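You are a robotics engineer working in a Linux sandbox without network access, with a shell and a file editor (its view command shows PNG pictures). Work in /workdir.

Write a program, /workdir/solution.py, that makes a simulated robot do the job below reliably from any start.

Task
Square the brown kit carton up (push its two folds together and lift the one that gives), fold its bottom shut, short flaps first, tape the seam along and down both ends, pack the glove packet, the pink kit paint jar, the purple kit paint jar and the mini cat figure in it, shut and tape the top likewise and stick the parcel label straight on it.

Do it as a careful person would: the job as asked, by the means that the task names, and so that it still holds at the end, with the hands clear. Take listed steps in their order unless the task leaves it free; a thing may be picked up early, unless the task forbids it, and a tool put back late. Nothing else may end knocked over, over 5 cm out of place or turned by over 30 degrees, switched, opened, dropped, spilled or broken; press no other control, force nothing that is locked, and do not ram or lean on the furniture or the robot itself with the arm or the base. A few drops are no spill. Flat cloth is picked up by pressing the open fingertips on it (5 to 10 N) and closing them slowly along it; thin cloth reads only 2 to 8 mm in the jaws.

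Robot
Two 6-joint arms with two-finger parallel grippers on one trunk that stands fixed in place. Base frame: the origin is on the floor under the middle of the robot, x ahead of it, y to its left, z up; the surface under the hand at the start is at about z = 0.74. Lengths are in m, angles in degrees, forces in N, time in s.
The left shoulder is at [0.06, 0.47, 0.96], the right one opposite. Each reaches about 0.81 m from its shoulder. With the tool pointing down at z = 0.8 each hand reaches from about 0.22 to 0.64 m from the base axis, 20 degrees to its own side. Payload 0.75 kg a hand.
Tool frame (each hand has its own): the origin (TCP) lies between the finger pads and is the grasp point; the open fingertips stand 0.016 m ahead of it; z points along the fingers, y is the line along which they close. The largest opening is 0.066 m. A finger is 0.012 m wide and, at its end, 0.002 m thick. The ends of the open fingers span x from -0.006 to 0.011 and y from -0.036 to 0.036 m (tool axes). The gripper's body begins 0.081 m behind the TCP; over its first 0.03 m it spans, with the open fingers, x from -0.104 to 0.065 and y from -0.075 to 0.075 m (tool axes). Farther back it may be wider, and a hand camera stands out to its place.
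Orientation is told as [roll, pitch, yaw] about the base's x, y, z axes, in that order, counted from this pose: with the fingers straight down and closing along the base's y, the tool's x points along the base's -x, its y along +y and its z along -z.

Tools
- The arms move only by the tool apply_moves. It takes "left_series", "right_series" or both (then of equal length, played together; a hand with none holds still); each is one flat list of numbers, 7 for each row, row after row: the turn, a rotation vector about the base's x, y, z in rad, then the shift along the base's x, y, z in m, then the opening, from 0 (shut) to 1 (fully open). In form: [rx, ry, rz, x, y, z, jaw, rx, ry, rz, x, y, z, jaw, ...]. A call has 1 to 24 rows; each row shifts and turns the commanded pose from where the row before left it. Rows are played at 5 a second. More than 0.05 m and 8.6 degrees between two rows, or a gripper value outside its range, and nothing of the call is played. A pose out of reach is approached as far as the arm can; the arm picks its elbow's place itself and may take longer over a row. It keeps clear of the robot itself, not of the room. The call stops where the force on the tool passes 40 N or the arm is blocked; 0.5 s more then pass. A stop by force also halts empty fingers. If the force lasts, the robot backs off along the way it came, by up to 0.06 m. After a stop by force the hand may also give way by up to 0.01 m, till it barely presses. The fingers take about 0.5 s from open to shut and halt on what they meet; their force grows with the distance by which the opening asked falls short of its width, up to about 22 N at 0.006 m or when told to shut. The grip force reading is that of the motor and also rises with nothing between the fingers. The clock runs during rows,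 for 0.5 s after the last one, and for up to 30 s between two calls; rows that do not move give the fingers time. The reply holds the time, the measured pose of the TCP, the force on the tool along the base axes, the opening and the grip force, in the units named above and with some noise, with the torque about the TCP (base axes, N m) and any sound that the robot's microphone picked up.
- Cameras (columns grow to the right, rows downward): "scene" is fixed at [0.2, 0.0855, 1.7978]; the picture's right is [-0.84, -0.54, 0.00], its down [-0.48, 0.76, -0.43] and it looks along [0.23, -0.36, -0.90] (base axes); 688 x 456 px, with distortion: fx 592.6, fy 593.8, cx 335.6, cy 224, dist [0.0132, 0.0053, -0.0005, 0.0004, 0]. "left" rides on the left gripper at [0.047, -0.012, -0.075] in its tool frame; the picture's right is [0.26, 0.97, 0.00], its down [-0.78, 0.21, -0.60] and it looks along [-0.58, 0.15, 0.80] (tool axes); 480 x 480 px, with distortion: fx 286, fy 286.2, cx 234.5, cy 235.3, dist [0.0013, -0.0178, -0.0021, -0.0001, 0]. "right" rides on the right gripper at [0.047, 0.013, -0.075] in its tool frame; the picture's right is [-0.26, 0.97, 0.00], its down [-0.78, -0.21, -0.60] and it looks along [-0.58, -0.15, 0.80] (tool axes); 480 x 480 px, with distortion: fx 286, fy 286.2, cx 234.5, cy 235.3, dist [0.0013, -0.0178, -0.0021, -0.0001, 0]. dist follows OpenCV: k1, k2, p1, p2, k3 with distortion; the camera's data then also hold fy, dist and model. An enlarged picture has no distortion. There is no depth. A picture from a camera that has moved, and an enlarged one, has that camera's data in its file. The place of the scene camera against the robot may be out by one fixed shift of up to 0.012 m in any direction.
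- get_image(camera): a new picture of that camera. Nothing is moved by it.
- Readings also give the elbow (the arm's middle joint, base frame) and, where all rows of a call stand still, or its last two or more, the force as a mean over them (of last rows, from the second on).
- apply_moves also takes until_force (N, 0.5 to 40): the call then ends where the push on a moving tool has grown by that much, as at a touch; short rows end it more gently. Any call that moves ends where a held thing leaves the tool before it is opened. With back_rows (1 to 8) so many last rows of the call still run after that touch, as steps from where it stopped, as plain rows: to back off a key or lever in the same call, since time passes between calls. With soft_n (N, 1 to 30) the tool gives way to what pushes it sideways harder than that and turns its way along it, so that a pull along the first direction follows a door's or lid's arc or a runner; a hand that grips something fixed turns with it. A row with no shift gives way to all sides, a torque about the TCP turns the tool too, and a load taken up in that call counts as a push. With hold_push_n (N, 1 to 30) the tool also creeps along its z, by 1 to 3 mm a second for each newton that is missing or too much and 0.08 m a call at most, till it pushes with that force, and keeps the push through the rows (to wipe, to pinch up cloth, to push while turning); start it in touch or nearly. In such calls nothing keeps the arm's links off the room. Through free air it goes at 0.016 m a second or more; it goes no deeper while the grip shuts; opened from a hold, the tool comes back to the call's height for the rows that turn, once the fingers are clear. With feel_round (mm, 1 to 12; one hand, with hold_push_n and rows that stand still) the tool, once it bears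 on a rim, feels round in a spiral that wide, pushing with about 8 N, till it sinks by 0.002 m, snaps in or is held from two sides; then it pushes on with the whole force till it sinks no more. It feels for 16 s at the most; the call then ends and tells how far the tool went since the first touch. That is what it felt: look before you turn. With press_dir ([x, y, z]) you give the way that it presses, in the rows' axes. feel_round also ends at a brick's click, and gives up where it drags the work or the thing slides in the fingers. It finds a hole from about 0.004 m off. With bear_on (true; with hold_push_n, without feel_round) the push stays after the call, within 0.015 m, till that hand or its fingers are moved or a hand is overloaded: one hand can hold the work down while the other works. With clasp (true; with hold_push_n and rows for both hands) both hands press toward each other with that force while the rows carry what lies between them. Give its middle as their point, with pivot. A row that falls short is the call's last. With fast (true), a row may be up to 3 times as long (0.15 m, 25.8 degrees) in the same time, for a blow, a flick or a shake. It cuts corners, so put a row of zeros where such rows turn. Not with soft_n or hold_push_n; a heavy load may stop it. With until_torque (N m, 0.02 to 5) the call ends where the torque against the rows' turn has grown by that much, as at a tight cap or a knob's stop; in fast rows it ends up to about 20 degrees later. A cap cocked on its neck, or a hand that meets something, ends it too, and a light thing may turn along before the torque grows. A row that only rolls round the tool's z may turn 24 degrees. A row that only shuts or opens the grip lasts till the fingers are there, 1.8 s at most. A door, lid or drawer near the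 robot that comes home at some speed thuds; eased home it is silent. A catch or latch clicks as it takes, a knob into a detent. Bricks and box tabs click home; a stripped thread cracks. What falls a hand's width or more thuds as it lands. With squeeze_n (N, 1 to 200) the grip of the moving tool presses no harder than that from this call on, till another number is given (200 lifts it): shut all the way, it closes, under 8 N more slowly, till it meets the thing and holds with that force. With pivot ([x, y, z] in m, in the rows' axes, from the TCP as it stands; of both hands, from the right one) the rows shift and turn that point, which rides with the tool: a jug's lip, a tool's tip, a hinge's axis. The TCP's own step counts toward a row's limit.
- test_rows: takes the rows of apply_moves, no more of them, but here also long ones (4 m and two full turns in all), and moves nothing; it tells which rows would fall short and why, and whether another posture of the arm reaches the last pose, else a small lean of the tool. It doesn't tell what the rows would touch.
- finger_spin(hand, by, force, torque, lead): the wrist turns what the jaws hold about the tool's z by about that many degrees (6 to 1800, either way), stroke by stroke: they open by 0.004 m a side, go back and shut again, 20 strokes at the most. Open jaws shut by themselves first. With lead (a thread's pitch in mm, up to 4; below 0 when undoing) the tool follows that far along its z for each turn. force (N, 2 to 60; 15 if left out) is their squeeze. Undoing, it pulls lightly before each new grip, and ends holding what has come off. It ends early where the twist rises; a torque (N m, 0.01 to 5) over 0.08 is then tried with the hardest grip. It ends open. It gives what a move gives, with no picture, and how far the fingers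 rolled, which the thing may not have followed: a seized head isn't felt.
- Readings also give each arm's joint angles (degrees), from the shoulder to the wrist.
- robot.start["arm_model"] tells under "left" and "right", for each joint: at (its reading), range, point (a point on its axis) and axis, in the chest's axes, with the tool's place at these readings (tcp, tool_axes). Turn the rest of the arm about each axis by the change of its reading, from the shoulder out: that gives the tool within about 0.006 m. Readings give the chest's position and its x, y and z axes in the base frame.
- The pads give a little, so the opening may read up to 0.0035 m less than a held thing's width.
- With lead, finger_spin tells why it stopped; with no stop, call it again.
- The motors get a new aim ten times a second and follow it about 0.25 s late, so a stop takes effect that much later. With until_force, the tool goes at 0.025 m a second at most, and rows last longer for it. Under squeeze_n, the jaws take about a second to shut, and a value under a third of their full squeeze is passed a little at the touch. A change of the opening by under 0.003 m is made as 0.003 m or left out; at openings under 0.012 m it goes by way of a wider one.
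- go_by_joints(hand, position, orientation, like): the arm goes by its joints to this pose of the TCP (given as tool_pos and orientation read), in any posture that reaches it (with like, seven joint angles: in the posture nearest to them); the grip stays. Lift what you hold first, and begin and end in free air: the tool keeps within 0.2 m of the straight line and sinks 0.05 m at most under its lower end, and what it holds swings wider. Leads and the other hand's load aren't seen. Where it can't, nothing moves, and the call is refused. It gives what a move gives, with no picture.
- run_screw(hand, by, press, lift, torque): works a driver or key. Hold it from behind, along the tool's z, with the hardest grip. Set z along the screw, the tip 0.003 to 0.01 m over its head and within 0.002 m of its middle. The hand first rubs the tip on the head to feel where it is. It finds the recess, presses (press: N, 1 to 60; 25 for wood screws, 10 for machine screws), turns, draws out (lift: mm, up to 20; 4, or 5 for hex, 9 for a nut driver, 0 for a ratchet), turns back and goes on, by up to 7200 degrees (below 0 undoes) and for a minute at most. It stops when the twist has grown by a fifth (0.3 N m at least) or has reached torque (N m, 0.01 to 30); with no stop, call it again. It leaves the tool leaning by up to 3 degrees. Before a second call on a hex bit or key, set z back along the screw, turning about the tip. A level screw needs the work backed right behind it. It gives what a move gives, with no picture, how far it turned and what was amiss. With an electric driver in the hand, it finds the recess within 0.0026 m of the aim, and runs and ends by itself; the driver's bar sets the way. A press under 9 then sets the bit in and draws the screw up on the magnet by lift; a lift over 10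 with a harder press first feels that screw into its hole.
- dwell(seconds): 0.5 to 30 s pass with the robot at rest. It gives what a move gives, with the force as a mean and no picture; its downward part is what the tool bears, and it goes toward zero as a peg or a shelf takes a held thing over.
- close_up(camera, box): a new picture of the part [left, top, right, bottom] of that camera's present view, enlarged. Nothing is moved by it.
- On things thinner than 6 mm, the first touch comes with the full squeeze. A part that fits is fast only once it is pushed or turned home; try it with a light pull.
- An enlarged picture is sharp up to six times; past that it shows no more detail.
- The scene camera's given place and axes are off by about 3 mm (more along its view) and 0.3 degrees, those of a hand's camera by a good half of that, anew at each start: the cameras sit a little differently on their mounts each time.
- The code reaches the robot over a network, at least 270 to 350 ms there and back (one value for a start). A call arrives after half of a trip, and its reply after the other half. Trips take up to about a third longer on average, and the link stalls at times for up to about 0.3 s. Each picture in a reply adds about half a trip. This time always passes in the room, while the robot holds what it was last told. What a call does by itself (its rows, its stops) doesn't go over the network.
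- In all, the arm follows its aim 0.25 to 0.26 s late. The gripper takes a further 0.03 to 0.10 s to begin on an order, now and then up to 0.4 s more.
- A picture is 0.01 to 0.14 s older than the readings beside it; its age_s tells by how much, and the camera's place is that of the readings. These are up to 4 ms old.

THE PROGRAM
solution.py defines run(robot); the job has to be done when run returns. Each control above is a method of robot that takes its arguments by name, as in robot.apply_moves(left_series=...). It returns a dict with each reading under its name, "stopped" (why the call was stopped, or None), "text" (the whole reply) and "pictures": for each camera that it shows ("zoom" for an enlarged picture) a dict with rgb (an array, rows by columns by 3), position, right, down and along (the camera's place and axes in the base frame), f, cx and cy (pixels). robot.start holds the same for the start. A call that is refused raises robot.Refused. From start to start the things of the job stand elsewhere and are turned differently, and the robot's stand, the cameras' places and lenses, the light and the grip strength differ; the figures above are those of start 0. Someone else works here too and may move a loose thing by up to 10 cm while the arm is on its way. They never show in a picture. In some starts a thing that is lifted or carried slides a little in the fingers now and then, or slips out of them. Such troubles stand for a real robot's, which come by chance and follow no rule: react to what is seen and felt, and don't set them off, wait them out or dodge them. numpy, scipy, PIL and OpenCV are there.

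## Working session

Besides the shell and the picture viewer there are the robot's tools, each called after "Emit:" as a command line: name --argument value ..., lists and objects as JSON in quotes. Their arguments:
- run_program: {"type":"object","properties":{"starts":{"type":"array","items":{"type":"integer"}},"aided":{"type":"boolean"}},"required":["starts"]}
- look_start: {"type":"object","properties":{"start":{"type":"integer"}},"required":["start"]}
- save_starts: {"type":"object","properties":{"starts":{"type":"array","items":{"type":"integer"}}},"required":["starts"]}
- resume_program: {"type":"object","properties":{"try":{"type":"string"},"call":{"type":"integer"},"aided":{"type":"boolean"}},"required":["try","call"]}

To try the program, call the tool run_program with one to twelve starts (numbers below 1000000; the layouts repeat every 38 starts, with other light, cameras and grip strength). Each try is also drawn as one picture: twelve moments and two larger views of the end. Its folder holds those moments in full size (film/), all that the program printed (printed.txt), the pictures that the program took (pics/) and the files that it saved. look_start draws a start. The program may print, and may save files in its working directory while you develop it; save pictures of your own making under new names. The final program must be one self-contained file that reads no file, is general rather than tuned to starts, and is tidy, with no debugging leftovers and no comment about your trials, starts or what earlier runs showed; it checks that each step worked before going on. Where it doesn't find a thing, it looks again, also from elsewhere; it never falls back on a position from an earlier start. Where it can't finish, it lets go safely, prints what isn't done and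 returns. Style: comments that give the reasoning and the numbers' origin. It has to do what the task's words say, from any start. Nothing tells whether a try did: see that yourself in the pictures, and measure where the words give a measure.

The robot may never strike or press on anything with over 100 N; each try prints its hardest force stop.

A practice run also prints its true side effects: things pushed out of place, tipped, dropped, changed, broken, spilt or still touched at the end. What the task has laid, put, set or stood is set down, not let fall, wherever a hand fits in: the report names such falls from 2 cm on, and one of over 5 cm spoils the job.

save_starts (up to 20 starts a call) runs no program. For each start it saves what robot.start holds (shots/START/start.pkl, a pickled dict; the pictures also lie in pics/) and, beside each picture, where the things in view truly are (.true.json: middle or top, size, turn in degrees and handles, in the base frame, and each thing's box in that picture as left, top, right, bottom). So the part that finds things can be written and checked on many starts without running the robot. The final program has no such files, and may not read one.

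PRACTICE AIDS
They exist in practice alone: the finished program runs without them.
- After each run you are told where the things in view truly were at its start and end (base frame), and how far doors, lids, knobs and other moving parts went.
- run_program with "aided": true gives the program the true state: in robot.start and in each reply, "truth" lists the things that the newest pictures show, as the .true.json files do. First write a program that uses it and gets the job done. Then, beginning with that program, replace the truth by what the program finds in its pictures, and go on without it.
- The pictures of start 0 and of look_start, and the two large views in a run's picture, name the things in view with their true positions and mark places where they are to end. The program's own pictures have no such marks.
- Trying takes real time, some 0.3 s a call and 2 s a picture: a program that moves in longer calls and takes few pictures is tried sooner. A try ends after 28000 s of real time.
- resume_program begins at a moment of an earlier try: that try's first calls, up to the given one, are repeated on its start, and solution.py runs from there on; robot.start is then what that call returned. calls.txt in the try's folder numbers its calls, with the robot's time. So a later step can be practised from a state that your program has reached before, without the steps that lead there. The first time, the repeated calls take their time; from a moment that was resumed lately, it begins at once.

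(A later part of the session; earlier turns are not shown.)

```bash
cd /workdir; cat > solution.py <<'E'
def run(robot):
    s = robot.start
    print({k: s[k] for k in ('t', 'left_tool_pos', 'left_orientation', 'left_grip_width', 'left_finger_force', 'stopped')})
    print(s['text'][-300:])
    robot.get_image(camera='left')
    robot.get_image(camera='scene')
E
cat src/e_eyes.py
```

```text
# ---------------------------------------------------------------- finding things

PACKET, PINK, PURPLE, CAT = 'glove packet', 'pink jar', 'purple jar', 'cat figure'
FEEDER, EMPTY, GUN, LEAFLET = 'label feeder', 'empty feeder', 'tape gun', 'leaflet'
SIZES = {PACKET: (0.09, 0.048, 0.026), PINK: (0.048, 0.048, 0.05), PURPLE: (0.048, 0.048, 0.05), CAT: (0.048, 0.031, 0.077),
         FEEDER: (0.12, 0.145, 0.077), EMPTY: (0.12, 0.145, 0.077), GUN: (0.31, 0.13, 0.06), LEAFLET: (0.1, 0.43, 0.29)}
# Where these boxes lie in their things' frames, if not at the origin. The leaflet leans back.
MIDDLES = {FEEDER: pose((0, 0.014, -0.0375)), EMPTY: pose((0, 0.014, -0.0375)), GUN: pose((-0.035, -0.009, 0)),
           LEAFLET: pose((0.087, 0, 0.125), rot(Y, 15))}
JAR = [(1, ring(0, 0.0158, 0.025)), (-0.8, ring(0.0162, 0.022, 0.025))]
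# For each thing: the height of its frame, the turns to try, and its pattern, measured in close-ups.
# The feeder's frame is that of the label, which juts out toward -y. The gun's is its roll's,
# and the leaflet's is in the middle of its foot.
LOOKS = {
    PINK: (0.025, [0], [('pink', *patch) for patch in JAR]),
    PURPLE: (0.025, [0], [('purple', *patch) for patch in JAR]),
    PACKET: (0.013, range(0, 360, 10), [('blue', 0.8, border(-0.045, 0.045, 0, 0.024, 0.013, -0.004, 0.002)),
                                        ('blue', -0.6, border(-0.045, 0.045, -0.024, 0, 0.013, -0.004, 0.002)),
                                        ('light', 0.5, border(-0.045, 0.045, -0.024, 0, 0.013, -0.004, 0.002)),
                                        ('light', -0.5, border(-0.045, 0.045, -0.024, 0, 0.013, 0.004, 0.002))]),
    FEEDER: (0.075, range(0, 360, 6), [('light', 1, border(-0.038, 0.038, -0.057, 0.057, 0, -0.005, 0.0025)),
                                       ('light', -0.7, border(-0.038, 0.038, -0.057, 0.057, 0, 0.005, 0.0025)),
                                       ('light', -0.3, rectangle(-0.055, 0.055, 0.06, 0.08, 0, 0.005))]),
    EMPTY: (0.075, np.arange(-42, 43, 6), [('dark', weight, border(-0.06, 0.06, -0.0325, 0.0855, z, width))
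                                           for weight, z, width in ((0.7, 0, -0.006), (0.3, -0.075, -0.006), (-0.5, 0, 0.006))]),
    GUN: (0.029, range(0, 360, 5), [('red', 0.4, ring(0.026, 0.037, 0.025, 0.003)), ('orange', 0.3, ring(0.039, 0.05, 0.025, 0.003)),
                                    ('red', 0.4, rectangle(-0.185, -0.07, -0.034, -0.015, 0)),
                                    ('red', -0.2, rectangle(-0.185, -0.07, -0.054, -0.036, 0)),
                                    ('red', -0.2, rectangle(-0.185, -0.07, -0.013, 0.005, 0))]),
    LEAFLET: (0, range(-20, 21, 2), [('white', 1, rectangle(0.002, 0.014, -0.21, 0.21, 0.003, 0.006)),
                                     ('white', -1, rectangle(-0.014, -0.002, -0.21, 0.21, 0, 0.006))])}
# A gun that has fallen may stand on its roller, or at several slopes on its roll. Points inside its handle, its
# roll and its loose tape show from any side then. Upside down, its grey plate covers the roll up to y = 0.016.
RING = np.array([[cos(a), sin(a), 0] for a in range(0, 360, 12)])
GUN_CORE = [('red', weight, np.vstack([(x, -0.0235, 0) + radius * RING[::3, ::-1] for x in np.linspace(-0.18, -0.07, 20)]))
            for weight, radius in ((0.5, 0.009), (-0.4, 0.025))] + [
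    ('orange', 0.3, 0.046 * RING),
    ('orange', 0.3, np.vstack([np.linspace((0.07, -0.003, z), (0.11, -0.055, z), 20) for z in (-0.015, 0, 0.015)]))]
GUN_BACK = [(colour, 0.3, points[points[:, 1] > 0.02] * (1, 1, -1)) for colour, _, points in LOOKS[GUN][2][:2]] + LOOKS[GUN][2][2:] + [
    (colour, -0.3, rectangle(-0.06, 0.04, -0.03, 0.012, -0.028, 0.006)) for colour in ('red', 'orange')]
# How it is turned in each of these rests, the height of its frame, and its pattern.
GUN_RESTS = [(rot(Y, -6.4) @ rot(X, 90), 0.059, GUN_CORE), (rot(X, 180), 0.027, GUN_BACK)] + [
    (rot(Y, slope) @ rot(X, -90), 0.051, GUN_CORE) for slope in (-19, 2, 27, 50)]
# The cat is as grey as the table and shows only by its shape, here in mm: head, body, muzzle,
# ears, arms and legs.
CAT_PARTS = np.array([[(0, 1.5, 17), (18, 14.7, 14.5)], [(0, 0.5, -9), (13.5, 12.5, 14)], [(0, -11.5, 14), (6, 5, 4)]]
                     + [[(sign * x, 0.5, z), half] for sign in (-1, 1) for x, z, half in (
                         (11.5, 34, (5, 3, 7)), (16.5, -10.5, (6, 5, 10)), (8, -27.5, (5, 8, 10.5)))]) / 1000
CAT_RESTS = [np.eye(3), rot(X, -90)]  # on its feet or on its back; on its face it looks much the same
# The scores from which a match is believed, about midway between true and false ones.
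SURE = {PINK: 0.5, PURPLE: 0.5, PACKET: 0.33, FEEDER: 0.4, EMPTY: 0.33, GUN: 0.33, CAT: 0.35, LEAFLET: 0.2}
# Each hand looks from these places (x, y, height) at these spots on the table, with its wrist
# rolled by so much. They differ in all the joints, so that each joint's error shows, and
# between them they see each spot from about three sides.
SURVEY = {'left': [((0.20, 0.20, 1.14), (0.36, 0.35), 60), ((0.44, 0.45, 1.13), (0.44, 0.25), -60),
                   ((0.32, 0.45, 1.14), (0.36, 0.25), -60), ((0.27, 0.27, 1.10), (0.42, 0.28), 0),
                   ((0.36, 0.27, 1.09), (0.54, 0.14), 60), ((0.45, 0.17, 1.04), (0.47, -0.12), 60),
                   ((0.42, 0.07, 1.08), (0.52, -0.12), 120), ((0.30, 0.03, 1.02), (0.42, -0.22), -120),
                   ((0.26, 0.12, 1.08), (0.42, -0.04), 0)],
          'right': [((0.30, -0.52, 1.09), (0.47, -0.60), 0), ((0.44, -0.46, 1.06), (0.46, -0.62), 120),
                    ((0.47, -0.42, 1.05), (0.45, -0.20), 60), ((0.42, -0.14, 1.07), (0.52, 0.0), -120),
                    ((0.29, -0.12, 1.05), (0.45, -0.25), 120), ((0.27, -0.33, 1.10), (0.44, -0.22), 0)]}


def box_points(size):
    x, y, z = np.asarray(size) / 2
    return solid((-z, -x, x, -y, y), (z, -x, x, -y, y), 0.012)


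def standing(x, y, z, yaw):
    return pose((x, y, z), rot(Z, yaw))


def toppled(frame):
    return bool(frame[2, 2] < 0.5)


class Eyes(Body):
    def __init__(self, robot):
        super().__init__(robot)
        self.box = None
        self.places = {}  # the frames of the loose things on the table
        self.confirmed = self.front = self.left_edge = None
        self.overhead = View(robot.start['pictures']['scene'])
        self.overhead_fix = np.eye(4)
        self.mounts = {side: inv(arm.read_pose) @ camera_pose(robot.start['pictures'][side])
                       for side, arm in self.arms.items()}
        self.mount_fix = dict.fromkeys(HANDS, np.eye(4))
        self.homes = {side: self.choose_home(side) for side in HANDS}

    def choose_home(self, side):
        """Where the scene camera looks over an arm, that arm waits turned outward. If the camera is so
        low that the elbow still hides the carton, the right arm also stretches out."""
        work = np.array(list(product(np.arange(0.26, 0.6, 0.05), np.arange(-0.28, 0.06, 0.05), (TABLE, 0.98))))
        sight = np.linspace(work, self.overhead.T[:3, 3], 50)

        def hidden(T):
            gaps = np.minimum(cKDTree(at(T, hand_points(side, OPENING))).query(sight)[0],
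                              cKDTree(link_points(side, ik(side, T))).query(sight)[0] - LINK_RADIUS)
            return np.clip(0.025 - gaps.min(0), 0, 0.04).mean()

        turns = (0, 25, 50, 75, 100) if side == 'left' else (0, -25, -50, -75)
        home = min((turned(HOME[side], Z, turn, SHOULDER[side]) for turn in turns), key=hidden)
        stretched = turned(shifted(HOME[side], vec(0.31, 0, -0.1)), Z, -85, SHOULDER[side]) if side == 'right' else home
        return stretched if hidden(stretched) < hidden(home) - 0.002 else home

    def things(self, without=()):
        return [(frame @ MIDDLES.get(name, np.eye(4)), SIZES[name]) for name, frame in self.places.items() if name not in without]

    def around(self, without=()):
        """The things on the table and the carton as boxes, less the named things and flaps."""
        return self.things(without) + (self.box.parts(without) if self.box else [])

    def aim_camera(self, side, eye, target, roll):
        """The tool's pose for a look at the target, which is kept above the fingers in the picture."""
        along = unit(np.subtract(target, eye))
        outward = unit((np.asarray(eye) - SHOULDER[side]) * vec(1, 1, 0))
        right = unit(np.cross(rot(along, roll) @ (outward + Z), along))
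        axes = rot(right, -16) @ np.column_stack([right, np.cross(along, right), along])
        return pose(eye, axes) @ inv(self.mounts[side])

    def view(self, picture, side=None):
        """A picture with its camera's corrected pose, and with the robot masked out."""
        view = View(picture)
        if side:
            q = ik(side, view.given @ inv(self.mounts[side]))
            view.side, view.q = side, self.arms[side].q if q is None else q
        self.place_camera(view)
        for arm in self.arms.values():
            if arm.side == side:
                for finger in finger_points(arm.width):
                    view.hide(at(arm.true_pose(view.q), finger), 8)
            else:
                view.hide_balls(at(arm.tcp, hand_points(arm.side, arm.width)[::3]), 0.016)
                view.hide_balls(np.vstack([link_points(arm.side, arm.q + arm.zero), SHOULDER[arm.side] - 0.06 * Z]), 0.055)
        view.balance()
        return view

    def place_camera(self, view):
        side = view.side
        view.T = (self.arms[side].true_pose(view.q) @ self.mounts[side] @ self.mount_fix[side] if side
                  else self.overhead_fix @ view.given)

    def look(self, camera):
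        return self.view(self.call('get_image', camera=camera)['pictures'][camera], camera if camera in HANDS else None)

    def look_down(self, middle, radius):
        """An enlarged part of the scene camera's picture."""
        half = self.overhead.K[0, 0] * radius / norm(middle - self.overhead.T[:3, 3]) * vec(1.3, 1)
        last = np.subtract(self.overhead.free.shape[::-1], 1)
        corners = np.clip(np.clip(self.overhead.pixels(middle), 0, last) + [-half, half], 0, last)
        return self.view(self.call('close_up', camera='scene', box=corners.astype(int).ravel().tolist())['pictures']['zoom'])

    def go_home(self, *sides):
        for side in sides:
            if norm(self.arms[side].goal - self.homes[side]) > 0.001:
                self.travel(side, self.homes[side], self.around())
            if self.arms[side].lost or norm(self.arms[side].lag) > 0.02:  # friction leaves under 0.01
                self.jump(side, self.arms[side].aim)

    def look_round(self, side, stations):
        """Views from those of these stations that the hand has room for."""
        views = []
        self.go_home(OTHER[side])
        for eye, target, roll in stations:
            T = self.aim_camera(side, eye, (*target, TABLE), roll)
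            if self.rate(side, [[T]], self.around(), OPENING)[0] > 0.012:
                self.travel(side, T, self.around(), OPENING)
                views.append(self.look(side))
        return views

    def look_everywhere(self):
        views = [self.look('scene'), self.look_down(vec(0.45, -0.23, TABLE), 0.25), self.look_down(vec(0.45, 0.17, 0.77), 0.22)]
        views += [view for side in HANDS for view in self.look_round(side, SURVEY[side])]
        self.go_home(*HANDS)
        return views

    def find_edges(self, views):
        """The table's front and left edges: where the plan of it gets darker along its whole length."""
        light, points = plan(views, 'light', TABLE), grid(TABLE)
        xs, ys = points[:, 0, 0], points[0, :, 1]
        rise = np.median((np.roll(light, -1, 0) - np.roll(light, 1, 0))[:, (ys > -0.7) & (ys < 0.3)], 1)
        fall = np.median((np.roll(light, 1, 1) - np.roll(light, -1, 1))[(xs > 0.35) & (xs < 0.7)], 0)
        self.front = xs[np.argmax(rise * (xs > 0.16) * (xs < 0.33))]
        fall[-1] = 0.05  # where no edge shows, the table goes on beyond the plan
        self.left_edge = ys[np.argmax(fall * (ys > 0.3))]

    def match(self, name, views, near=vec(0.45, 0, 0), radius=1.0, decoys=(), fallen=(False,)):
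        """The score and the frame of a thing's best match within that distance from a point;
        fallen tells whether it is sought as it should stand, toppled, or both."""
        points = grid(TABLE + 0.03)
        away = lambda point: np.linalg.norm((points - point)[..., :2], axis=-1)
        x, y = points[..., 0], points[..., 1]
        allowed = (away(near) < radius) & (x > self.front + 0.02) & (y < self.left_edge - 0.015)
        allowed &= x > 0.58 if name == LEAFLET else x < 0.7
        for decoy in decoys:
            allowed &= away(decoy) > 0.03
        if name == CAT:
            return self.match_cat(views, near, radius, allowed, [CAT_RESTS[rest] for rest in fallen])
        height, yaws, pattern = LOOKS[name]
        if name == EMPTY:  # it looks alike from all four sides
            yaws = yaws + heading(self.places[name][:3, 0])
        matches, looks = [], [(np.eye(3), height, pattern)] + GUN_RESTS * (name == GUN and any(fallen))
        for R, height, pattern in looks:
            pattern = [(colour, weight, points @ R.T) for colour, weight, points in pattern]
            score = lambda T: likeness(views, pattern, T)[0]
            frame = refine(score, search(views, pattern, TABLE + height, yaws, allowed), 3 * (len(yaws) > 1))
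            matches.append((score(frame), frame @ pose(R=R)))
        return max(matches, key=lambda match: match[0])

    def match_cat(self, views, near, radius, allowed, rests):
        """Drawing the cat is slow, so it is only tried where something grey stands up from the table."""
        def vacant(points):
            return np.min([(np.abs(at(inv(T), points)) - np.divide(size, 2))[..., :2].max(-1) for T, size in self.around([CAT])], 0) > 0.008

        points, matches = grid(TABLE + 0.03), [(0, pose(near))]
        allowed = allowed & vacant(points)
        for R in rests:
            parts = np.stack([CAT_PARTS[:, 0] @ R.T, np.abs(CAT_PARTS[:, 1] @ R.T)], 1)
            half = np.abs(R[2]) @ SIZES[CAT] / 2
            relief = (np.prod([plan(views, 'relief', TABLE + k * half) for k in (0.8, 1.17, 1.55)], 0) ** (1 / 3) + 1e-6) * allowed
            peaks = np.argwhere((relief == ndimage.maximum_filter(relief, 9)) & allowed)
            spots = [(points[i, j], relief[i, j] / relief.max()) for i, j in peaks] if radius > 0.03 else [(near, 1)]
            for spot, share in sorted(spots, key=lambda spot: -spot[1])[:4]:
                score, frame = match_figure(views, parts, vec(*spot[:2], TABLE + half), range(0, 360, 15), 0.032 if toppled(R) else 0.02)
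                matches.append((score * (1 + share) * (1 + vacant(frame[:3, 3])) / 4, frame @ pose(R=R)))
        return max(matches, key=lambda match: match[0])

    def survey(self):
        """Finds everything, and with it the errors of the arms and cameras."""
        for side in HANDS + HANDS:  # one hand may be in the other's way at first
            if norm(self.arms[side].goal[:3, 3] - self.homes[side][:3, 3]) > 0.001:
                self.jump(side, ik(side, self.homes[side]))
        self.go_home(*HANDS)
        for _ in range(3):
            views = self.look_everywhere()
            # Only the scene camera is well placed as yet, so its wide picture counts four times.
            flat = search(views[:1] * 3 + views, FLAT, TABLE, range(-150, -29, 5), grid(0)[..., 0] < 0.66)
            if self.calibrate(views[1:], flat):
                break
        else:
            raise Trouble('the flat carton is not to be seen')
        self.place_camera(views[0])
        self.find_edges(views)
        for name in (LEAFLET, FEEDER, GUN, PINK, PURPLE, PACKET, CAT):
            score, self.places[name] = self.match(name, views)
            if score < SURE[name]:
                self.find_again(name)

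    def look_closer(self, name, near):
        """Matches a thing in views from round that point. The other hand helps where the nearer one lacks room."""
        views = [self.look_down(near, 0.15)]
        for side in sorted(HANDS, key=lambda side: norm(near - SHOULDER[side])):
            back = unit((SHOULDER[side] - near) * vec(1, 1, 0))
            far = max(0.07, norm(near - SHOULDER[side]) - 0.58)
            for out, aside in ((far, 45), (far + 0.09, 45), (far + 0.16, 20)):
                if len(views) < 4 and out < 0.33:
                    views += self.look_round(side, [((*(near + out * rot(Z, turn) @ back)[:2], 1.05), near[:2], turn) for turn in (-aside, aside)])
        self.go_home(*HANDS)
        return self.match(name, views, near, 0.14 + 0.06 * (name == GUN), fallen=(False, True))

    def find_again(self, name):
        """Looks for a thing from several sides near its last place, and then all over the table."""
        self.go_home(*HANDS)
        matches, views = [self.look_closer(name, self.places[name][:3, 3])], []
        while matches[-1][0] < SURE[name] and len(matches) < 4:
            views = views or self.look_everywhere()
            guess = self.match(name, views, decoys=[frame[:3, 3] for _, frame in matches], fallen=(False, True))[1]
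            matches.append(self.look_closer(name, guess[:3, 3]))
        score, self.places[name] = max(matches, key=lambda match: match[0] * (1.3 if match is matches[0] else 1))
        if score < 0.5 * SURE[name]:
            raise Trouble(f'the {name} is not to be seen')

    def check_place(self, side, name):
        """Looks at a thing from the hand just over it, or else from the scene camera. Gives the move
        from its supposed place to its true one, or None if the way to it has to be planned anew."""
        old = self.places[name]
        view = self.look(side) if side else self.look_down(old[:3, 3], 0.17)
        # Someone may have moved it by 10 cm. One picture doesn't do to find the cat that far off.
        score, frame = max((self.match(name, [view], old[:3, 3], radius, fallen=[toppled(old)])
                            for radius in (0.02, 0.11)[:2 - (name == CAT)]), key=lambda match: match[0])
        behind_arm = not side and likeness([view], LOOKS[name][2][:1], old)[1] < 0.5
        if score >= SURE[name] and not behind_arm:
            self.places[name] = slid(old, (*(frame - old)[:2, 3], wrap(heading(frame[:3, 0]) - heading(old[:3, 0]), 180)))
        elif old is not self.confirmed:
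            self.find_again(name)
            if norm((self.places[name] - old)[:2, 3]) < 0.01:  # it is there, but shows badly from above
                self.confirmed = self.places[name]
            return None
        return self.places[name] @ inv(old) if norm((self.places[name] - old)[:2, 3]) < 0.025 else None

    def calibrate(self, views, first):
        """Fits the errors of the arms and cameras, so that all views agree on the flat carton's
        edges. The spreads are those that the robot's description gives, in degrees and mm."""
        arm_spread = [0.7, 0.4, 0.4, 2.5, 1.5, 2.5] + [3] * 3 + [0.15] * 3 + [1.5] * 3 + [0.2] * 3
        spread = vec(30, 30, 10, *[8] * 3, *[0.3] * 3, *arm_spread * 2)
        edges, self.box = flat_edges(), Tube(first)

        def adopt(p):
            self.box.frame = slid(first, p[:3] * (0.001, 0.001, 1))
            self.overhead_fix = nudge(p[3:9], self.overhead.given[:3, 3])
            for (side, arm), (zero, base, mount) in zip(self.arms.items(), p[9:].reshape(2, 3, 6)):
                arm.zero, arm.base, self.mount_fix[side] = zero, nudge(base, SHOULDER[side]), nudge(mount)
            for view in views:
                self.place_camera(view)

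        def misses(p):
            adopt(p)
            points = at(self.box.frame, edges[:, 0])
            return [((view.pixels(points[found]) - pixels[found]) * normals[found]).sum(1)
                    for view, (found, pixels, normals) in zip(views, steps)]

        def costs(p):
            # Edges that were mistaken for others weigh little; neighbours share their errors.
            miss, scale = np.concatenate(misses(p)), reach / 5
            return np.r_[np.sign(miss) * scale * np.sqrt(np.log1p((miss / scale) ** 2)) / 2, p / spread]

        p = np.zeros(len(spread))
        images = [tint(view, 'brown') * np.exp(np.minimum(view.colours[..., 0], 0)) for view in views]
        for reach in (40, 25, 12, 5, 3):
            adopt(p)
            steps = [find_steps(view, image, at(self.box.frame, edges), reach, 0.15) for view, image in zip(views, images)]
            p = least_squares(costs, p, x_scale=spread, max_nfev=6).x
        good = [(view.side, (np.abs(miss) < 1).sum()) for view, miss in zip(views, misses(p))]
        return all(sum(count for other, count in good if other == side) > 100 for side in HANDS)
```

Emit:
resume_program --try "137_start289" --call 67

```text
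start 289: the program ran to its end; ended at 153 s after 2 calls; force stops 0; side effects: pk cat on the floor; picture: runs/138_start289/film.png
truly, at the start (base frame, m): brown kit carton middle [0.408, -0.199, 0.742], turned -91.0 degrees; glove packet middle [0.45, 0.05, 0.753], turned -91.0 degrees; brown kit carton inside top [0.363, -0.198, 0.818], turned -91.0 degrees; kit paint jar middle [0.438, 0.267, 0.765], turned -74.0 degrees; kit paint jar middle [0.354, 0.148, 0.765], turned 44.0 degrees; mini cat figure middle [0.478, 0.164, 0.778], turned -81.0 degrees; parcel label middle [0.602, 0.061, 0.815], turned -88.0 degrees; brown kit carton left bottom flap middle [0.324, -0.162, 0.748], turned to 0.0 degrees (shut 90.0, open 0.0); brown kit carton front bottom flap middle [0.319, -0.197, 0.742], turned to 0.0 degrees (shut 90.0, open 0.0); brown kit carton left wall middle [0.408, -0.164, 0.748], turned to 2.0 degrees (shut 90.0, open 0.0); brown kit carton left top flap middle [0.493, -0.165, 0.748], turned to 0.0 degrees (shut 90.0, open 0.0); brown kit carton back bottom flap middle [0.317, -0.347, 0.751], turned to 0.0 degrees (shut 90.0, open 0.0); brown kit carton front top flap middle [0.497, -0.2, 0.742], turned to 0.0 degrees (shut 90.0, open 0.0); brown kit carton back wall middle [0.406, -0.349, 0.751], turned to 178.0 degrees (shut 90.0, open 0.0); brown kit carton back top flap middle [0.495, -0.35, 0.751], turned to 0.0 degrees (shut 90.0, open 0.0); label feeder middle [0.628, 0.061, 0.777], turned -88.0 degrees
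truly, at the end (base frame, m): glove packet middle [0.45, 0.05, 0.753], turned -91.0 degrees; brown kit carton inside top [0.363, -0.198, 0.818], turned -91.0 degrees; kit paint jar middle [0.438, 0.267, 0.765], turned -74.0 degrees; kit paint jar middle [0.354, 0.148, 0.765], turned 44.0 degrees; mini cat figure middle [0.198, 0.639, 0.019], turned 89.0 degrees; parcel label middle [0.602, 0.061, 0.815], turned -88.0 degrees; brown kit carton back bottom flap middle [0.317, -0.347, 0.751], turned to 0.0 degrees (shut 90.0, open 0.0); brown kit carton back wall middle [0.406, -0.349, 0.751], turned to 178.0 degrees (shut 90.0, open 0.0); brown kit carton back top flap middle [0.495, -0.35, 0.751], turned to 0.0 degrees (shut 90.0, open 0.0); brown kit carton front bottom flap middle [0.319, -0.197, 0.742], turned to 0.0 degrees (shut 90.0, open 0.0); red tape gun middle [0.499, -0.561, 0.769], turned 32.0 degrees; brown kit carton left bottom flap middle [0.324, -0.162, 0.748], turned to 0.0 degrees (shut 90.0, open 0.0); brown kit carton left wall middle [0.408, -0.164, 0.748], turned to 2.0 degrees (shut 90.0, open 0.0); label feeder middle [0.628, 0.061, 0.777], turned -88.0 degrees; brown kit carton front top flap middle [0.497, -0.2, 0.742], turned to 0.0 degrees (shut 90.0, open 0.0); brown kit carton left top flap middle [0.493, -0.165, 0.748], turned to 0.0 degrees (shut 90.0, open 0.0)
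truly, parts that move: brown kit carton left bottom flap turns from 90 (shut) to 0 (open) degrees: 0 at the start, 0 to 0 on the way, 0 at the end; brown kit carton front bottom flap turns from 90 (shut) to 0 (open) degrees: 0 at the start, 0 to 0 on the way, 0 at the end; brown kit carton left wall turns from 90 (shut) to 0 (open) degrees: 2 at the start, 2 to 2 on the way, 2 at the end; brown kit carton left top flap turns from 90 (shut) to 0 (open) degrees: 0 at the start, 0 to 0 on the way, 0 at the end; brown kit carton back bottom flap turns from 90 (shut) to 0 (open) degrees: 0 at the start, 0 to 0 on the way, 0 at the end; brown kit carton front top flap turns from 90 (shut) to 0 (open) degrees: 0 at the start, 0 to 0 on the way, 0 at the end; brown kit carton back wall turns from 90 (shut) to 0 (open) degrees: 178 at the start, 178 to 178 on the way, 178 at the end; brown kit carton back top flap turns from 90 (shut) to 0 (open) degrees: 0 at the start, 0 to 0 on the way, 0 at the end
{'t': 152.2, 'left_tool_pos': [0.3995, 0.3964, 0.8574], 'left_orientation': [3.4, 1.0, -2.8], 'left_grip_width': 0.0276, 'left_finger_force': 0.0, 'stopped': None}
th: 0.066
right_finger_force: 0.2
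right_joint angles: [14.5, -26.0, 0.0, 120.8, -4.4, 83.3, 13.0]
right_elbow: [-0.016, -0.49, 1.2559]
left joints allow a turn about the tool's z of: [190.0, -160.0]
chest position: [0.0, 0.0001, 0.9601]
chest axes: [[1.0, 0.0, 0.0], [0.0, 1.0, 0.0], [0.0, 0.0, 1.0]]
```

Emit:
resume_program --try "137_start289" --call 64

```text
start 289: the program ran to its end; ended at 145 s after 2 calls; force stops 0; side effects: none; picture: runs/139_start289/film.png
truly, at the start (base frame, m): brown kit carton middle [0.408, -0.199, 0.742], turned -91.0 degrees; glove packet middle [0.45, 0.05, 0.753], turned -91.0 degrees; brown kit carton inside top [0.363, -0.198, 0.818], turned -91.0 degrees; kit paint jar middle [0.438, 0.267, 0.765], turned -74.0 degrees; kit paint jar middle [0.354, 0.148, 0.765], turned 44.0 degrees; mini cat figure middle [0.478, 0.164, 0.778], turned -81.0 degrees; parcel label middle [0.602, 0.061, 0.815], turned -88.0 degrees; brown kit carton left bottom flap middle [0.324, -0.162, 0.748], turned to 0.0 degrees (shut 90.0, open 0.0); brown kit carton front bottom flap middle [0.319, -0.197, 0.742], turned to 0.0 degrees (shut 90.0, open 0.0); brown kit carton left wall middle [0.408, -0.164, 0.748], turned to 2.0 degrees (shut 90.0, open 0.0); brown kit carton left top flap middle [0.493, -0.165, 0.748], turned to 0.0 degrees (shut 90.0, open 0.0); brown kit carton back bottom flap middle [0.317, -0.347, 0.751], turned to 0.0 degrees (shut 90.0, open 0.0); brown kit carton front top flap middle [0.497, -0.2, 0.742], turned to 0.0 degrees (shut 90.0, open 0.0); brown kit carton back wall middle [0.406, -0.349, 0.751], turned to 178.0 degrees (shut 90.0, open 0.0); brown kit carton back top flap middle [0.495, -0.35, 0.751], turned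 to 0.0 degrees (shut 90.0, open 0.0); label feeder middle [0.628, 0.061, 0.777], turned -88.0 degrees
truly, at the end (base frame, m): brown kit carton middle [0.408, -0.199, 0.742], turned -91.0 degrees; glove packet middle [0.45, 0.05, 0.753], turned -91.0 degrees; brown kit carton inside top [0.363, -0.198, 0.818], turned -91.0 degrees; kit paint jar middle [0.438, 0.267, 0.765], turned -74.0 degrees; kit paint jar middle [0.354, 0.148, 0.765], turned 44.0 degrees; mini cat figure middle [0.478, 0.164, 0.778], turned -81.0 degrees; parcel label middle [0.602, 0.061, 0.815], turned -88.0 degrees; label feeder middle [0.628, 0.061, 0.777], turned -88.0 degrees; brown kit carton back bottom flap middle [0.317, -0.347, 0.751], turned to 0.0 degrees (shut 90.0, open 0.0); brown kit carton back wall middle [0.406, -0.349, 0.751], turned to 178.0 degrees (shut 90.0, open 0.0); brown kit carton left top flap middle [0.493, -0.165, 0.748], turned to 0.0 degrees (shut 90.0, open 0.0); brown kit carton left wall middle [0.408, -0.164, 0.748], turned to 2.0 degrees (shut 90.0, open 0.0); brown kit carton back top flap middle [0.495, -0.35, 0.751], turned to 0.0 degrees (shut 90.0, open 0.0); brown kit carton left bottom flap middle [0.324, -0.162, 0.748], turned to 0.0 degrees (shut 90.0, open 0.0); brown kit carton front bottom flap middle [0.319, -0.197, 0.742], turned to 0.0 degrees (shut 90.0, open 0.0); brown kit carton front top flap middle [0.497, -0.2, 0.742], turned to 0.0 degrees (shut 90.0, open 0.0)
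truly, parts that move: brown kit carton left bottom flap turns from 90 (shut) to 0 (open) degrees: 0 at the start, 0 to 0 on the way, 0 at the end; brown kit carton front bottom flap turns from 90 (shut) to 0 (open) degrees: 0 at the start, 0 to 0 on the way, 0 at the end; brown kit carton left wall turns from 90 (shut) to 0 (open) degrees: 2 at the start, 2 to 2 on the way, 2 at the end; brown kit carton left top flap turns from 90 (shut) to 0 (open) degrees: 0 at the start, 0 to 0 on the way, 0 at the end; brown kit carton back bottom flap turns from 90 (shut) to 0 (open) degrees: 0 at the start, 0 to 0 on the way, 0 at the end; brown kit carton front top flap turns from 90 (shut) to 0 (open) degrees: 0 at the start, 0 to 0 on the way, 0 at the end; brown kit carton back wall turns from 90 (shut) to 0 (open) degrees: 178 at the start, 178 to 178 on the way, 178 at the end; brown kit carton back top flap turns from 90 (shut) to 0 (open) degrees: 0 at the start, 0 to 0 on the way, 0 at the end
{'t': 143.4, 'left_tool_pos': [0.4806, 0.1669, 0.7961], 'left_orientation': [1.7, 3.5, -77.1], 'left_grip_width': 0.0561, 'left_finger_force': 0.0, 'stopped': None}
th: 0.066
right_finger_force: 0.2
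right_joint angles: [14.5, -26.0, 0.0, 120.8, -4.4, 83.3, 13.0]
right_elbow: [-0.015, -0.49, 1.2559]
left joints allow a turn about the tool's z of: [130.0, -210.0]
chest position: [0.0, 0.0001, 0.9601]
chest axes: [[1.0, 0.0, 0.0], [0.0, 1.0, 0.0], [0.0, 0.0, 1.0]]
```

Emit:
resume_program --try "137_start289" --call 65

```text
start 289: the program ran to its end; ended at 148 s after 2 calls; force stops 0; side effects: pk cat is still touched; picture: runs/140_start289/film.png
truly, at the start (base frame, m): brown kit carton middle [0.408, -0.199, 0.742], turned -91.0 degrees; glove packet middle [0.45, 0.05, 0.753], turned -91.0 degrees; brown kit carton inside top [0.363, -0.198, 0.818], turned -91.0 degrees; kit paint jar middle [0.438, 0.267, 0.765], turned -74.0 degrees; kit paint jar middle [0.354, 0.148, 0.765], turned 44.0 degrees; mini cat figure middle [0.478, 0.164, 0.778], turned -81.0 degrees; parcel label middle [0.602, 0.061, 0.815], turned -88.0 degrees; brown kit carton left bottom flap middle [0.324, -0.162, 0.748], turned to 0.0 degrees (shut 90.0, open 0.0); brown kit carton front bottom flap middle [0.319, -0.197, 0.742], turned to 0.0 degrees (shut 90.0, open 0.0); brown kit carton left wall middle [0.408, -0.164, 0.748], turned to 2.0 degrees (shut 90.0, open 0.0); brown kit carton left top flap middle [0.493, -0.165, 0.748], turned to 0.0 degrees (shut 90.0, open 0.0); brown kit carton back bottom flap middle [0.317, -0.347, 0.751], turned to 0.0 degrees (shut 90.0, open 0.0); brown kit carton front top flap middle [0.497, -0.2, 0.742], turned to 0.0 degrees (shut 90.0, open 0.0); brown kit carton back wall middle [0.406, -0.349, 0.751], turned to 178.0 degrees (shut 90.0, open 0.0); brown kit carton back top flap middle [0.495, -0.35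, 0.751], turned to 0.0 degrees (shut 90.0, open 0.0); label feeder middle [0.628, 0.061, 0.777], turned -88.0 degrees
truly, at the end (base frame, m): glove packet middle [0.45, 0.05, 0.753], turned -91.0 degrees; brown kit carton inside top [0.363, -0.198, 0.818], turned -91.0 degrees; kit paint jar middle [0.438, 0.267, 0.765], turned -74.0 degrees; kit paint jar middle [0.354, 0.148, 0.765], turned 44.0 degrees; mini cat figure middle [0.48, 0.164, 0.78], turned -81.0 degrees; parcel label middle [0.602, 0.061, 0.815], turned -88.0 degrees; label feeder middle [0.628, 0.061, 0.777], turned -88.0 degrees; brown kit carton back bottom flap middle [0.317, -0.347, 0.751], turned to 0.0 degrees (shut 90.0, open 0.0); brown kit carton back wall middle [0.406, -0.349, 0.751], turned to 178.0 degrees (shut 90.0, open 0.0); brown kit carton left top flap middle [0.493, -0.165, 0.748], turned to 0.0 degrees (shut 90.0, open 0.0); brown kit carton left wall middle [0.408, -0.164, 0.748], turned to 2.0 degrees (shut 90.0, open 0.0); brown kit carton back top flap middle [0.495, -0.35, 0.751], turned to 0.0 degrees (shut 90.0, open 0.0); brown kit carton left bottom flap middle [0.324, -0.162, 0.748], turned to 0.0 degrees (shut 90.0, open 0.0); brown kit carton front top flap middle [0.497, -0.2, 0.742], turned to 0.0 degrees (shut 90.0, open 0.0); brown kit carton front bottom flap middle [0.319, -0.197, 0.742], turned to 0.0 degrees (shut 90.0, open 0.0); red tape gun middle [0.499, -0.561, 0.769], turned 32.0 degrees
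truly, parts that move: brown kit carton left bottom flap turns from 90 (shut) to 0 (open) degrees: 0 at the start, 0 to 0 on the way, 0 at the end; brown kit carton front bottom flap turns from 90 (shut) to 0 (open) degrees: 0 at the start, 0 to 0 on the way, 0 at the end; brown kit carton left wall turns from 90 (shut) to 0 (open) degrees: 2 at the start, 2 to 2 on the way, 2 at the end; brown kit carton left top flap turns from 90 (shut) to 0 (open) degrees: 0 at the start, 0 to 0 on the way, 0 at the end; brown kit carton back bottom flap turns from 90 (shut) to 0 (open) degrees: 0 at the start, 0 to 0 on the way, 0 at the end; brown kit carton front top flap turns from 90 (shut) to 0 (open) degrees: 0 at the start, 0 to 0 on the way, 0 at the end; brown kit carton back wall turns from 90 (shut) to 0 (open) degrees: 178 at the start, 178 to 178 on the way, 178 at the end; brown kit carton back top flap turns from 90 (shut) to 0 (open) degrees: 0 at the start, 0 to 0 on the way, 0 at the end
{'t': 147.0, 'left_tool_pos': [0.4829, 0.1654, 0.7988], 'left_orientation': [2.1, 3.1, -77.1], 'left_grip_width': 0.0304, 'left_finger_force': 9.0, 'stopped': None}
 0.066
right_finger_force: 0.1
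right_joint angles: [14.5, -26.0, 0.0, 120.8, -4.4, 83.3, 13.0]
right_elbow: [-0.0161, -0.4901, 1.2559]
left joints allow a turn about the tool's z of: [130.0, -210.0]
chest position: [0.0, 0.0001, 0.9601]
chest axes: [[1.0, 0.0, 0.0], [0.0, 1.0, 0.0], [0.0, 0.0, 1.0]]
```

Emit:
resume_program --try "137_start289" --call 66

```text
start 289: the program ran to its end; ended at 150 s after 2 calls; force stops 0; side effects: pk cat is still touched; picture: runs/141_start289/film.png
truly, at the start (base frame, m): brown kit carton middle [0.408, -0.199, 0.742], turned -91.0 degrees; glove packet middle [0.45, 0.05, 0.753], turned -91.0 degrees; brown kit carton inside top [0.363, -0.198, 0.818], turned -91.0 degrees; kit paint jar middle [0.438, 0.267, 0.765], turned -74.0 degrees; kit paint jar middle [0.354, 0.148, 0.765], turned 44.0 degrees; mini cat figure middle [0.478, 0.164, 0.778], turned -81.0 degrees; parcel label middle [0.602, 0.061, 0.815], turned -88.0 degrees; brown kit carton left bottom flap middle [0.324, -0.162, 0.748], turned to 0.0 degrees (shut 90.0, open 0.0); brown kit carton front bottom flap middle [0.319, -0.197, 0.742], turned to 0.0 degrees (shut 90.0, open 0.0); brown kit carton left wall middle [0.408, -0.164, 0.748], turned to 2.0 degrees (shut 90.0, open 0.0); brown kit carton left top flap middle [0.493, -0.165, 0.748], turned to 0.0 degrees (shut 90.0, open 0.0); brown kit carton back bottom flap middle [0.317, -0.347, 0.751], turned to 0.0 degrees (shut 90.0, open 0.0); brown kit carton front top flap middle [0.497, -0.2, 0.742], turned to 0.0 degrees (shut 90.0, open 0.0); brown kit carton back wall middle [0.406, -0.349, 0.751], turned to 178.0 degrees (shut 90.0, open 0.0); brown kit carton back top flap middle [0.495,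 -0.35, 0.751], turned to 0.0 degrees (shut 90.0, open 0.0); label feeder middle [0.628, 0.061, 0.777], turned -88.0 degrees
truly, at the end (base frame, m): glove packet middle [0.45, 0.05, 0.753], turned -91.0 degrees; brown kit carton inside top [0.363, -0.198, 0.818], turned -91.0 degrees; kit paint jar middle [0.438, 0.267, 0.765], turned -74.0 degrees; kit paint jar middle [0.354, 0.148, 0.765], turned 44.0 degrees; mini cat figure middle [0.479, 0.167, 0.846], turned -81.0 degrees; parcel label middle [0.602, 0.061, 0.815], turned -88.0 degrees; label feeder middle [0.628, 0.061, 0.777], turned -88.0 degrees; brown kit carton back bottom flap middle [0.317, -0.347, 0.751], turned to 0.0 degrees (shut 90.0, open 0.0); brown kit carton back wall middle [0.406, -0.349, 0.751], turned to 178.0 degrees (shut 90.0, open 0.0); brown kit carton left top flap middle [0.493, -0.165, 0.748], turned to 0.0 degrees (shut 90.0, open 0.0); brown kit carton left wall middle [0.408, -0.164, 0.748], turned to 2.0 degrees (shut 90.0, open 0.0); brown kit carton back top flap middle [0.495, -0.35, 0.751], turned to 0.0 degrees (shut 90.0, open 0.0); brown kit carton front bottom flap middle [0.319, -0.197, 0.742], turned to 0.0 degrees (shut 90.0, open 0.0); red tape gun middle [0.499, -0.561, 0.769], turned 32.0 degrees; brown kit carton left bottom flap middle [0.324, -0.162, 0.748], turned to 0.0 degrees (shut 90.0, open 0.0); brown kit carton front top flap middle [0.497, -0.2, 0.742], turned to 0.0 degrees (shut 90.0, open 0.0)
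truly, parts that move: brown kit carton left bottom flap turns from 90 (shut) to 0 (open) degrees: 0 at the start, 0 to 0 on the way, 0 at the end; brown kit carton front bottom flap turns from 90 (shut) to 0 (open) degrees: 0 at the start, 0 to 0 on the way, 0 at the end; brown kit carton left wall turns from 90 (shut) to 0 (open) degrees: 2 at the start, 2 to 2 on the way, 2 at the end; brown kit carton left top flap turns from 90 (shut) to 0 (open) degrees: 0 at the start, 0 to 0 on the way, 0 at the end; brown kit carton back bottom flap turns from 90 (shut) to 0 (open) degrees: 0 at the start, 0 to 0 on the way, 0 at the end; brown kit carton front top flap turns from 90 (shut) to 0 (open) degrees: 0 at the start, 0 to 0 on the way, 0 at the end; brown kit carton back wall turns from 90 (shut) to 0 (open) degrees: 178 at the start, 178 to 178 on the way, 178 at the end; brown kit carton back top flap turns from 90 (shut) to 0 (open) degrees: 0 at the start, 0 to 0 on the way, 0 at the end
{'t': 148.5, 'left_tool_pos': [0.4821, 0.1675, 0.865], 'left_orientation': [1.8, 3.7, -76.8], 'left_grip_width': 0.0304, 'left_finger_force': 8.6, 'stopped': None}
th: 0.066
right_finger_force: 0.2
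right_joint angles: [14.5, -26.0, 0.0, 120.8, -4.4, 83.3, 13.0]
right_elbow: [-0.016, -0.49, 1.2559]
left joints allow a turn about the tool's z of: [130.0, -210.0]
chest position: [0.0, 0.0001, 0.9601]
chest axes: [[1.0, 0.0, 0.0], [0.0, 1.0, 0.0], [0.0, 0.0, 1.0]]
```

```bash
cd /workdir; cat src/b_motion.py
```

```text
# ---------------------------------------------------------------- moving
# A soft joint rests short of its command by its friction and sags under the arm's weight.
# Both are added to the command beforehand. The figures, in degrees, are fits of commanded
# against read joint angles; the sag's are per metre of lever of the elbow, wrist and TCP.

FRICTION = vec(0.2, 1.03, 0.48, 0.32, 0.26, 0.27)
SAG = np.array([[0, 0, 0], [1.66, 0.88, 1.53], [0, 1.55, -0.48], [0, 0, 3.25], [0, 0, 0.9], [0, 0, 0]])
OPENING = 0.066
HOME = {'left': tool((0.28, 0.27, 1.03), -Z, rot(Z, -30) @ Y), 'right': tool((0.28, -0.42, 1.03), -Z, Y)}


class Arm:
    def __init__(self, side, reading):
        self.side = side
        self.zero = np.zeros(6)  # true minus read joint angles
        self.base = np.eye(4)  # takes the shoulder from its nominal place to its true one
        self.bias = np.zeros(6)  # tracking error that friction and sag don't explain
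        self.way = np.zeros(6)  # the way each joint last moved, -1 to 1
        self.jaw = 1.0
        self.load = np.zeros((0, 3))  # points on what the hand holds, in the tool's frame
        self.lost = False  # whether the robot's own aim is known only roughly
        self.read(reading)
        self.restart()

    def read(self, reading):
        get = lambda name: np.array(reading[self.side + '_' + name], float)
        R = Rotation.from_euler('xyz', get('orientation'), degrees=True).as_matrix() @ DOWN
        self.read_pose = pose(get('tool_pos'), R)
        self.q = np.delete(get('joint angles'), 2)
        self.force = get('wrist_force')
        self.width = float(get('grip_width'))

    def restart(self):
        """Takes the robot's own aim to lie where the tool is."""
        self.sent, self.aim = self.read_pose, self.q

    def true_pose(self, q):
        return self.base @ fk(self.side, q + self.zero)

    @property
    def tcp(self):
        return self.true_pose(self.q)

    @property
    def goal(self):
        return self.true_pose(self.aim)

    @property
    def lag(self):
        """How far the tool is held off its goal."""
        return self.tcp[:3, 3] - self.goal[:3, 3]

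    @property
    def stiffness(self):
        """In N/m, for a push from below; the shoulder gives most, at about 150 N m/rad."""
        return 150 / norm((self.goal[:3, 3] - SHOULDER[self.side])[:2]) ** 2

    def joints_for(self, T, give=1e-6):
        q = ik(self.side, inv(self.base) @ T, give)
        return None if q is None else q - self.zero

    def sag(self, q):
        T, elbow, wrist, axes = links(self.side, q)
        pivots = np.array([SHOULDER[self.side]] * 2 + [elbow] + [wrist] * 3)
        levers = [-np.cross(axes, p - pivots)[:, 2] for p in (elbow, wrist, T[:3, 3])]
        return (SAG * np.transpose(levers)).sum(1)

    def command(self, q):
        """The pose to ask for so that the joints go on from their last aim to q."""
        self.way = np.clip(self.way + (q - self.aim) / 0.15, -1, 1)
        self.aim = q
        return fk(self.side, q + FRICTION * self.way - self.sag(q) - self.bias)


class Body:
    regaining = False

    def __init__(self, robot):
        self.robot = robot
        self.heard = []
        self.arms = {side: Arm(side, robot.start) for side in HANDS}
        self.left, self.right = self.arms['left'], self.arms['right']

    def call(self, name, **arguments):
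        reply = getattr(self.robot, name)(**arguments)
        self.heard += re.findall('rip|snap|thud', ' '.join(re.findall('heard:.*', reply['text'])))
        if 'left_tool_pos' in reply:
            for arm in self.arms.values():
                arm.read(reply)
        return reply

    def play(self, tracks, jaws=None, rest=0, **options):
        """Plays lists of joint angles, one row each, and tells whether they ran to their end."""
        for side, jaw in (jaws or {}).items():
            self.arms[side].jaw = float(np.clip(jaw / OPENING, 0, 1))
        arms = [self.arms[side] for side in HANDS if side in tracks or side in (jaws or {})]
        count = max([len(track) for track in tracks.values()] + [1])
        rows = []
        for i in range(count):
            poses = [arm.command(tracks[arm.side][i]) if arm.side in tracks else arm.sent for arm in arms]
            steps = [np.r_[turn_between(arm.sent, T), T[:3, 3] - arm.sent[:3, 3]] for arm, T in zip(arms, poses)]
            parts = int(max(max(norm(s[:3]) / 0.148, norm(s[3:]) / 0.049) for s in steps)) + 1
            rows += [[s / parts for s in steps]] * parts
            for arm, T in zip(arms, poses):
                arm.sent = T
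        rows += [[np.zeros(6)] * len(arms)] * rest
        for first in range(0, len(rows), 24):
            series = {arm.side + '_series': [float(a) for row in rows[first:first + 24] for a in (*row[k], arm.jaw)]
                      for k, arm in enumerate(arms)}
            reply = self.call('apply_moves', **series, **options)
            if reply['stopped'] or 'out of reach' in reply['text']:
                self.regain(arms, reply['stopped'] or '')
                return False
        return True

    def regain(self, moved, why):
        """A call that ends early puts the aims of both arms where the tools are, and a free tool
        then sags below that. The arm that was at rest gets its old aim back."""
        aims = {arm.side: [arm.aim] for arm in self.arms.values() if arm not in moved}
        for arm in self.arms.values():
            arm.restart()
            arm.lost = True
            if arm.side + ' hand' not in why or 'held thing' in why:
                arm.sent = arm.command(arm.q)
        if aims and not self.regaining:
            self.regaining = True
            self.play(aims)
            self.regaining = False

    def move(self, paths, speed=0.15, turn=35, **options):
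        """Moves the tools in step along straight lines through the poses of their paths."""
        paths = {side: [path] if isinstance(path, np.ndarray) else path for side, path in paths.items()}
        last = {side: self.arms[side].goal for side in paths}
        tracks = {side: [self.arms[side].aim] for side in paths}
        for poses in zip(*paths.values()):
            ends = dict(zip(paths, poses))
            seconds = max(max(norm(T[:3, 3] - last[side][:3, 3]) / speed,
                              np.degrees(norm(turn_between(last[side], T))) / turn) for side, T in ends.items())
            count = max(1, int(np.ceil(5 * seconds - 0.01)))
            for side, T in ends.items():
                for i in range(count):
                    q = self.arms[side].joints_for(between(last[side], T, (i + 1) / count), 0.01)
                    if q is None or np.abs(q - tracks[side][-1]).max() > 60:
                        raise Trouble(f'the {side} hand cannot reach {np.round(T[:3, 3], 2)}')
                    tracks[side].append(q)
            last = ends
        return self.play({side: track[1:] for side, track in tracks.items()}, **options)

    def can_follow(self, side, poses):
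        """Whether the hand gets through these nearby poses without its wrist having to swing round."""
        track = [self.arms[side].aim] + [self.arms[side].joints_for(T, 0.003) for T in poses]
        return all(q is not None for q in track) and np.abs(np.diff(track, axis=0)).max() < 55

    def swing(self, side, stations, **options):
        """Moves by straight lines in joint space."""
        track = [self.arms[side].aim]
        self.arms[side].bias = np.zeros(6)  # it holds for one posture only
        for q in stations:
            way = [fk(side, p) for p in np.linspace(track[-1], q, 9)]
            length = max(norm(B[:3, 3] - A[:3, 3]) / 0.042 for A, B in zip(way, way[1:]))
            turn = max(norm(turn_between(A, B)) / 0.135 for A, B in zip(way, way[1:]))
            count = int(max(8 * length, 8 * turn, np.abs(q - track[-1]).max() / 10)) + 1
            track += list(np.linspace(track[-1], q, count + 1)[1:])
        return self.play({side: track[1:]}, **options)

    def room(self, side, boxes, width=None, beside=None):
        arm = self.arms[side]
        return Room(arm, self.arms[OTHER[side]], boxes, arm.width if width is None else width, beside)

    def travel(self, side, T, boxes, width=None):
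        """Takes a hand through free air to T, round these boxes, and sets its opening on the way."""
        arm = self.arms[side]
        goal = arm.joints_for(T, 0.005)
        if goal is None:
            raise Trouble(f'the {side} hand cannot reach {np.round(T[:3, 3], 2)}')
        if width is not None and width < arm.width - 0.01:
            self.grip(side, width)
            if not width and arm.width > 0.0015 and self.grip(side, 0, rest=4) and arm.width > 0.0015:
                raise Trouble(f'the {side} hand has shut on something')
        stations = self.room(side, boxes, width).route(arm.aim, goal)
        return self.swing(side, stations, jaws=None if width is None else {side: width})

    def rate(self, side, paths, boxes, width=0.0, beside=None, enough=0.03):
        """The room and reach left by the best of these paths, each a list of poses, and its index.
        The arm must also be able to aim 35 mm below the last pose, as it does to press."""
        arm, room = self.arms[side], self.room(side, boxes, width, beside)
        ranked = []
        for index, path in enumerate(paths):
            track = [arm.joints_for(T) for T in path + [shifted(path[-1], -0.035 * Z)]]
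            if all(q is not None for q in track) and np.abs(np.diff(track, axis=0)).max() < 90:
                del track[-1]
                reach = min(slack(side, q + arm.zero) for q in track)
                # Among paths with equal room, those that are easily reached come first.
                bonus = 0.1 * min(reach, 0.06) - 2e-5 * np.abs(track[0] - arm.aim).sum()
                ranked.append((min(reach, enough), bonus, index, track))
        best, choice = -1, (-1, None)
        for score, bonus, index, track in sorted(ranked, key=lambda r: -r[0] - r[1]):
            for q in track[::-1]:
                if score + bonus > best:
                    score = min(score, room.clearance(q))
            if score + bonus > best:
                best, choice = score + bonus, (score, index)
        return choice

    def best(self, side, make, options, boxes, width=0.0, beside=None, steps=()):
        """The option for which make gives the path with the most room. Where that is under 15 mm,
        the option's numbers are then varied by these steps for as long as it helps."""
        room, way = -1, None
        for _ in range(8):
            options = list(options)
            more, index = self.rate(side, [make(*option) for option in options], boxes, width, beside)
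            if more < room + 0.0003:
                break
            room, way = more, options[index]
            options = [np.add(way, change) for change in product(*[{-step, 0, step} for step in steps]) if steps and room < 0.015]
        if room < 0:
            raise Trouble(f'the {side} hand has no room')
        return way

    def prefer(self, side, make, groups, *setting):
        """The best option from the first of these groups that leaves 8 mm, or else the most room."""
        groups = [list(group) for group in groups]
        group = max(groups, key=lambda group: self.rate(side, [make(*option) for option in group], *setting, enough=0.008)[0])
        return self.best(side, make, group, *setting)

    def jump(self, side, q):
        """Goes by the robot's own planner, if that agrees; it also makes the aim known exactly."""
        arm = self.arms[side]
        before = arm.aim
        T = arm.command(q)
        angles = Rotation.from_matrix(T[:3, :3] @ DOWN).as_euler('xyz', degrees=True)
        try:
            self.call('go_by_joints', hand=side, position=T[:3, 3].tolist(), orientation=angles.tolist(),
                      like=np.insert(q, 2, 0).tolist())
        except self.robot.Refused:
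            arm.aim = before
            return False
        arm.sent, arm.lost = T, False
        return True

    def settle(self, *sides, within=0.002, tries=3):
        """Takes out what is left of the tracking error. The tools have to be free of contact."""
        for _ in range(tries):
            arms = [self.arms[side] for side in sides]
            arms = [arm for arm in arms if norm(arm.lag) > within or norm(turn_between(arm.tcp, arm.goal)) > 0.02]
            if not arms:
                return
            for arm in arms:
                error = arm.q - arm.aim
                off = np.abs(error) > 0.12
                arm.bias = np.clip(arm.bias + off * error * np.where(error * arm.way < 0, 1, 0.7), -4, 4)
                arm.way = np.where(off, -np.sign(error), arm.way)
            self.play({arm.side: [arm.aim] for arm in arms})

    def trace(self, paths, most=None, speed=0.05, give_up=np.inf):
        """Follows paths under a light load: each step adds what the tool fell short by in the
        one before, up to about 10 N, so that the force stays small where something is in the way."""
        extra = {side: np.zeros(3) for side in paths}
        for poses in zip(*paths.values()):
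            free = self.move({side: shifted(T, extra[side]) for side, T in zip(paths, poses)}, speed=speed)
            if not free or max(norm(self.arms[side].lag) for side in paths) > give_up:
                return False
            for side, T in zip(paths, poses):
                extra[side] = extra[side] + 0.8 * (T[:3, 3] - self.arms[side].tcp[:3, 3])
                extra[side] *= min(1, (most or np.clip(10 / self.arms[side].stiffness, 0.012, 0.025)) / max(norm(extra[side]), 1e-9))
        return True

    def grip(self, side, width, **options):
        return self.play({}, jaws={side: width}, **options)

    def shift(self, side, by, **options):
        return self.move({side: shifted(self.arms[side].goal, by)}, **options)

    def back_off(self, *sides, by=0.04, astride=False):
        """Goes up and back, which needs less reach than straight up, or else as the joints allow.
        Fingers that are astride something stay in its plane."""
        def end(arm):
            T = arm.goal
            up, back = Z - astride * T[2, 1] * T[:3, 1], -T[:3, 2]
            ends = [shifted(T, length * unit(way)) for length in (by, 0.7 * by, 0.4 * by) for way in (up + back, back, up)]
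            return next((end for end in ends if arm.joints_for(end, 0.005) is not None), T)

        self.move({side: end(self.arms[side]) for side in sides}, speed=0.1)

    def lower(self, sides, force=3.5, most=0.045):
        """Goes down in small steps until each hand bears with about that force. Gives the least
        height that was reached; after a stop the robot may have backed off from there."""
        arms = [self.arms[side] for side in sides]
        wanted = {arm: arm.lag[2] + max(force / arm.stiffness, 0.002) for arm in arms}
        floor, least = {arm: arm.goal[2, 3] - most for arm in arms}, arms[0].tcp[2, 3]
        while arms:
            steps = {arm: np.clip(wanted[arm] - arm.lag[2] + 0.0005, 0.002, 0.012) for arm in arms}
            free = self.move({arm.side: shifted(arm.goal, -steps[arm] * Z) for arm in arms}, speed=0.04)
            least = min(least, arms[0].tcp[2, 3])
            arms = [arm for arm in arms if free and arm.lag[2] < wanted[arm] and arm.goal[2, 3] > floor[arm]]
        return least
```

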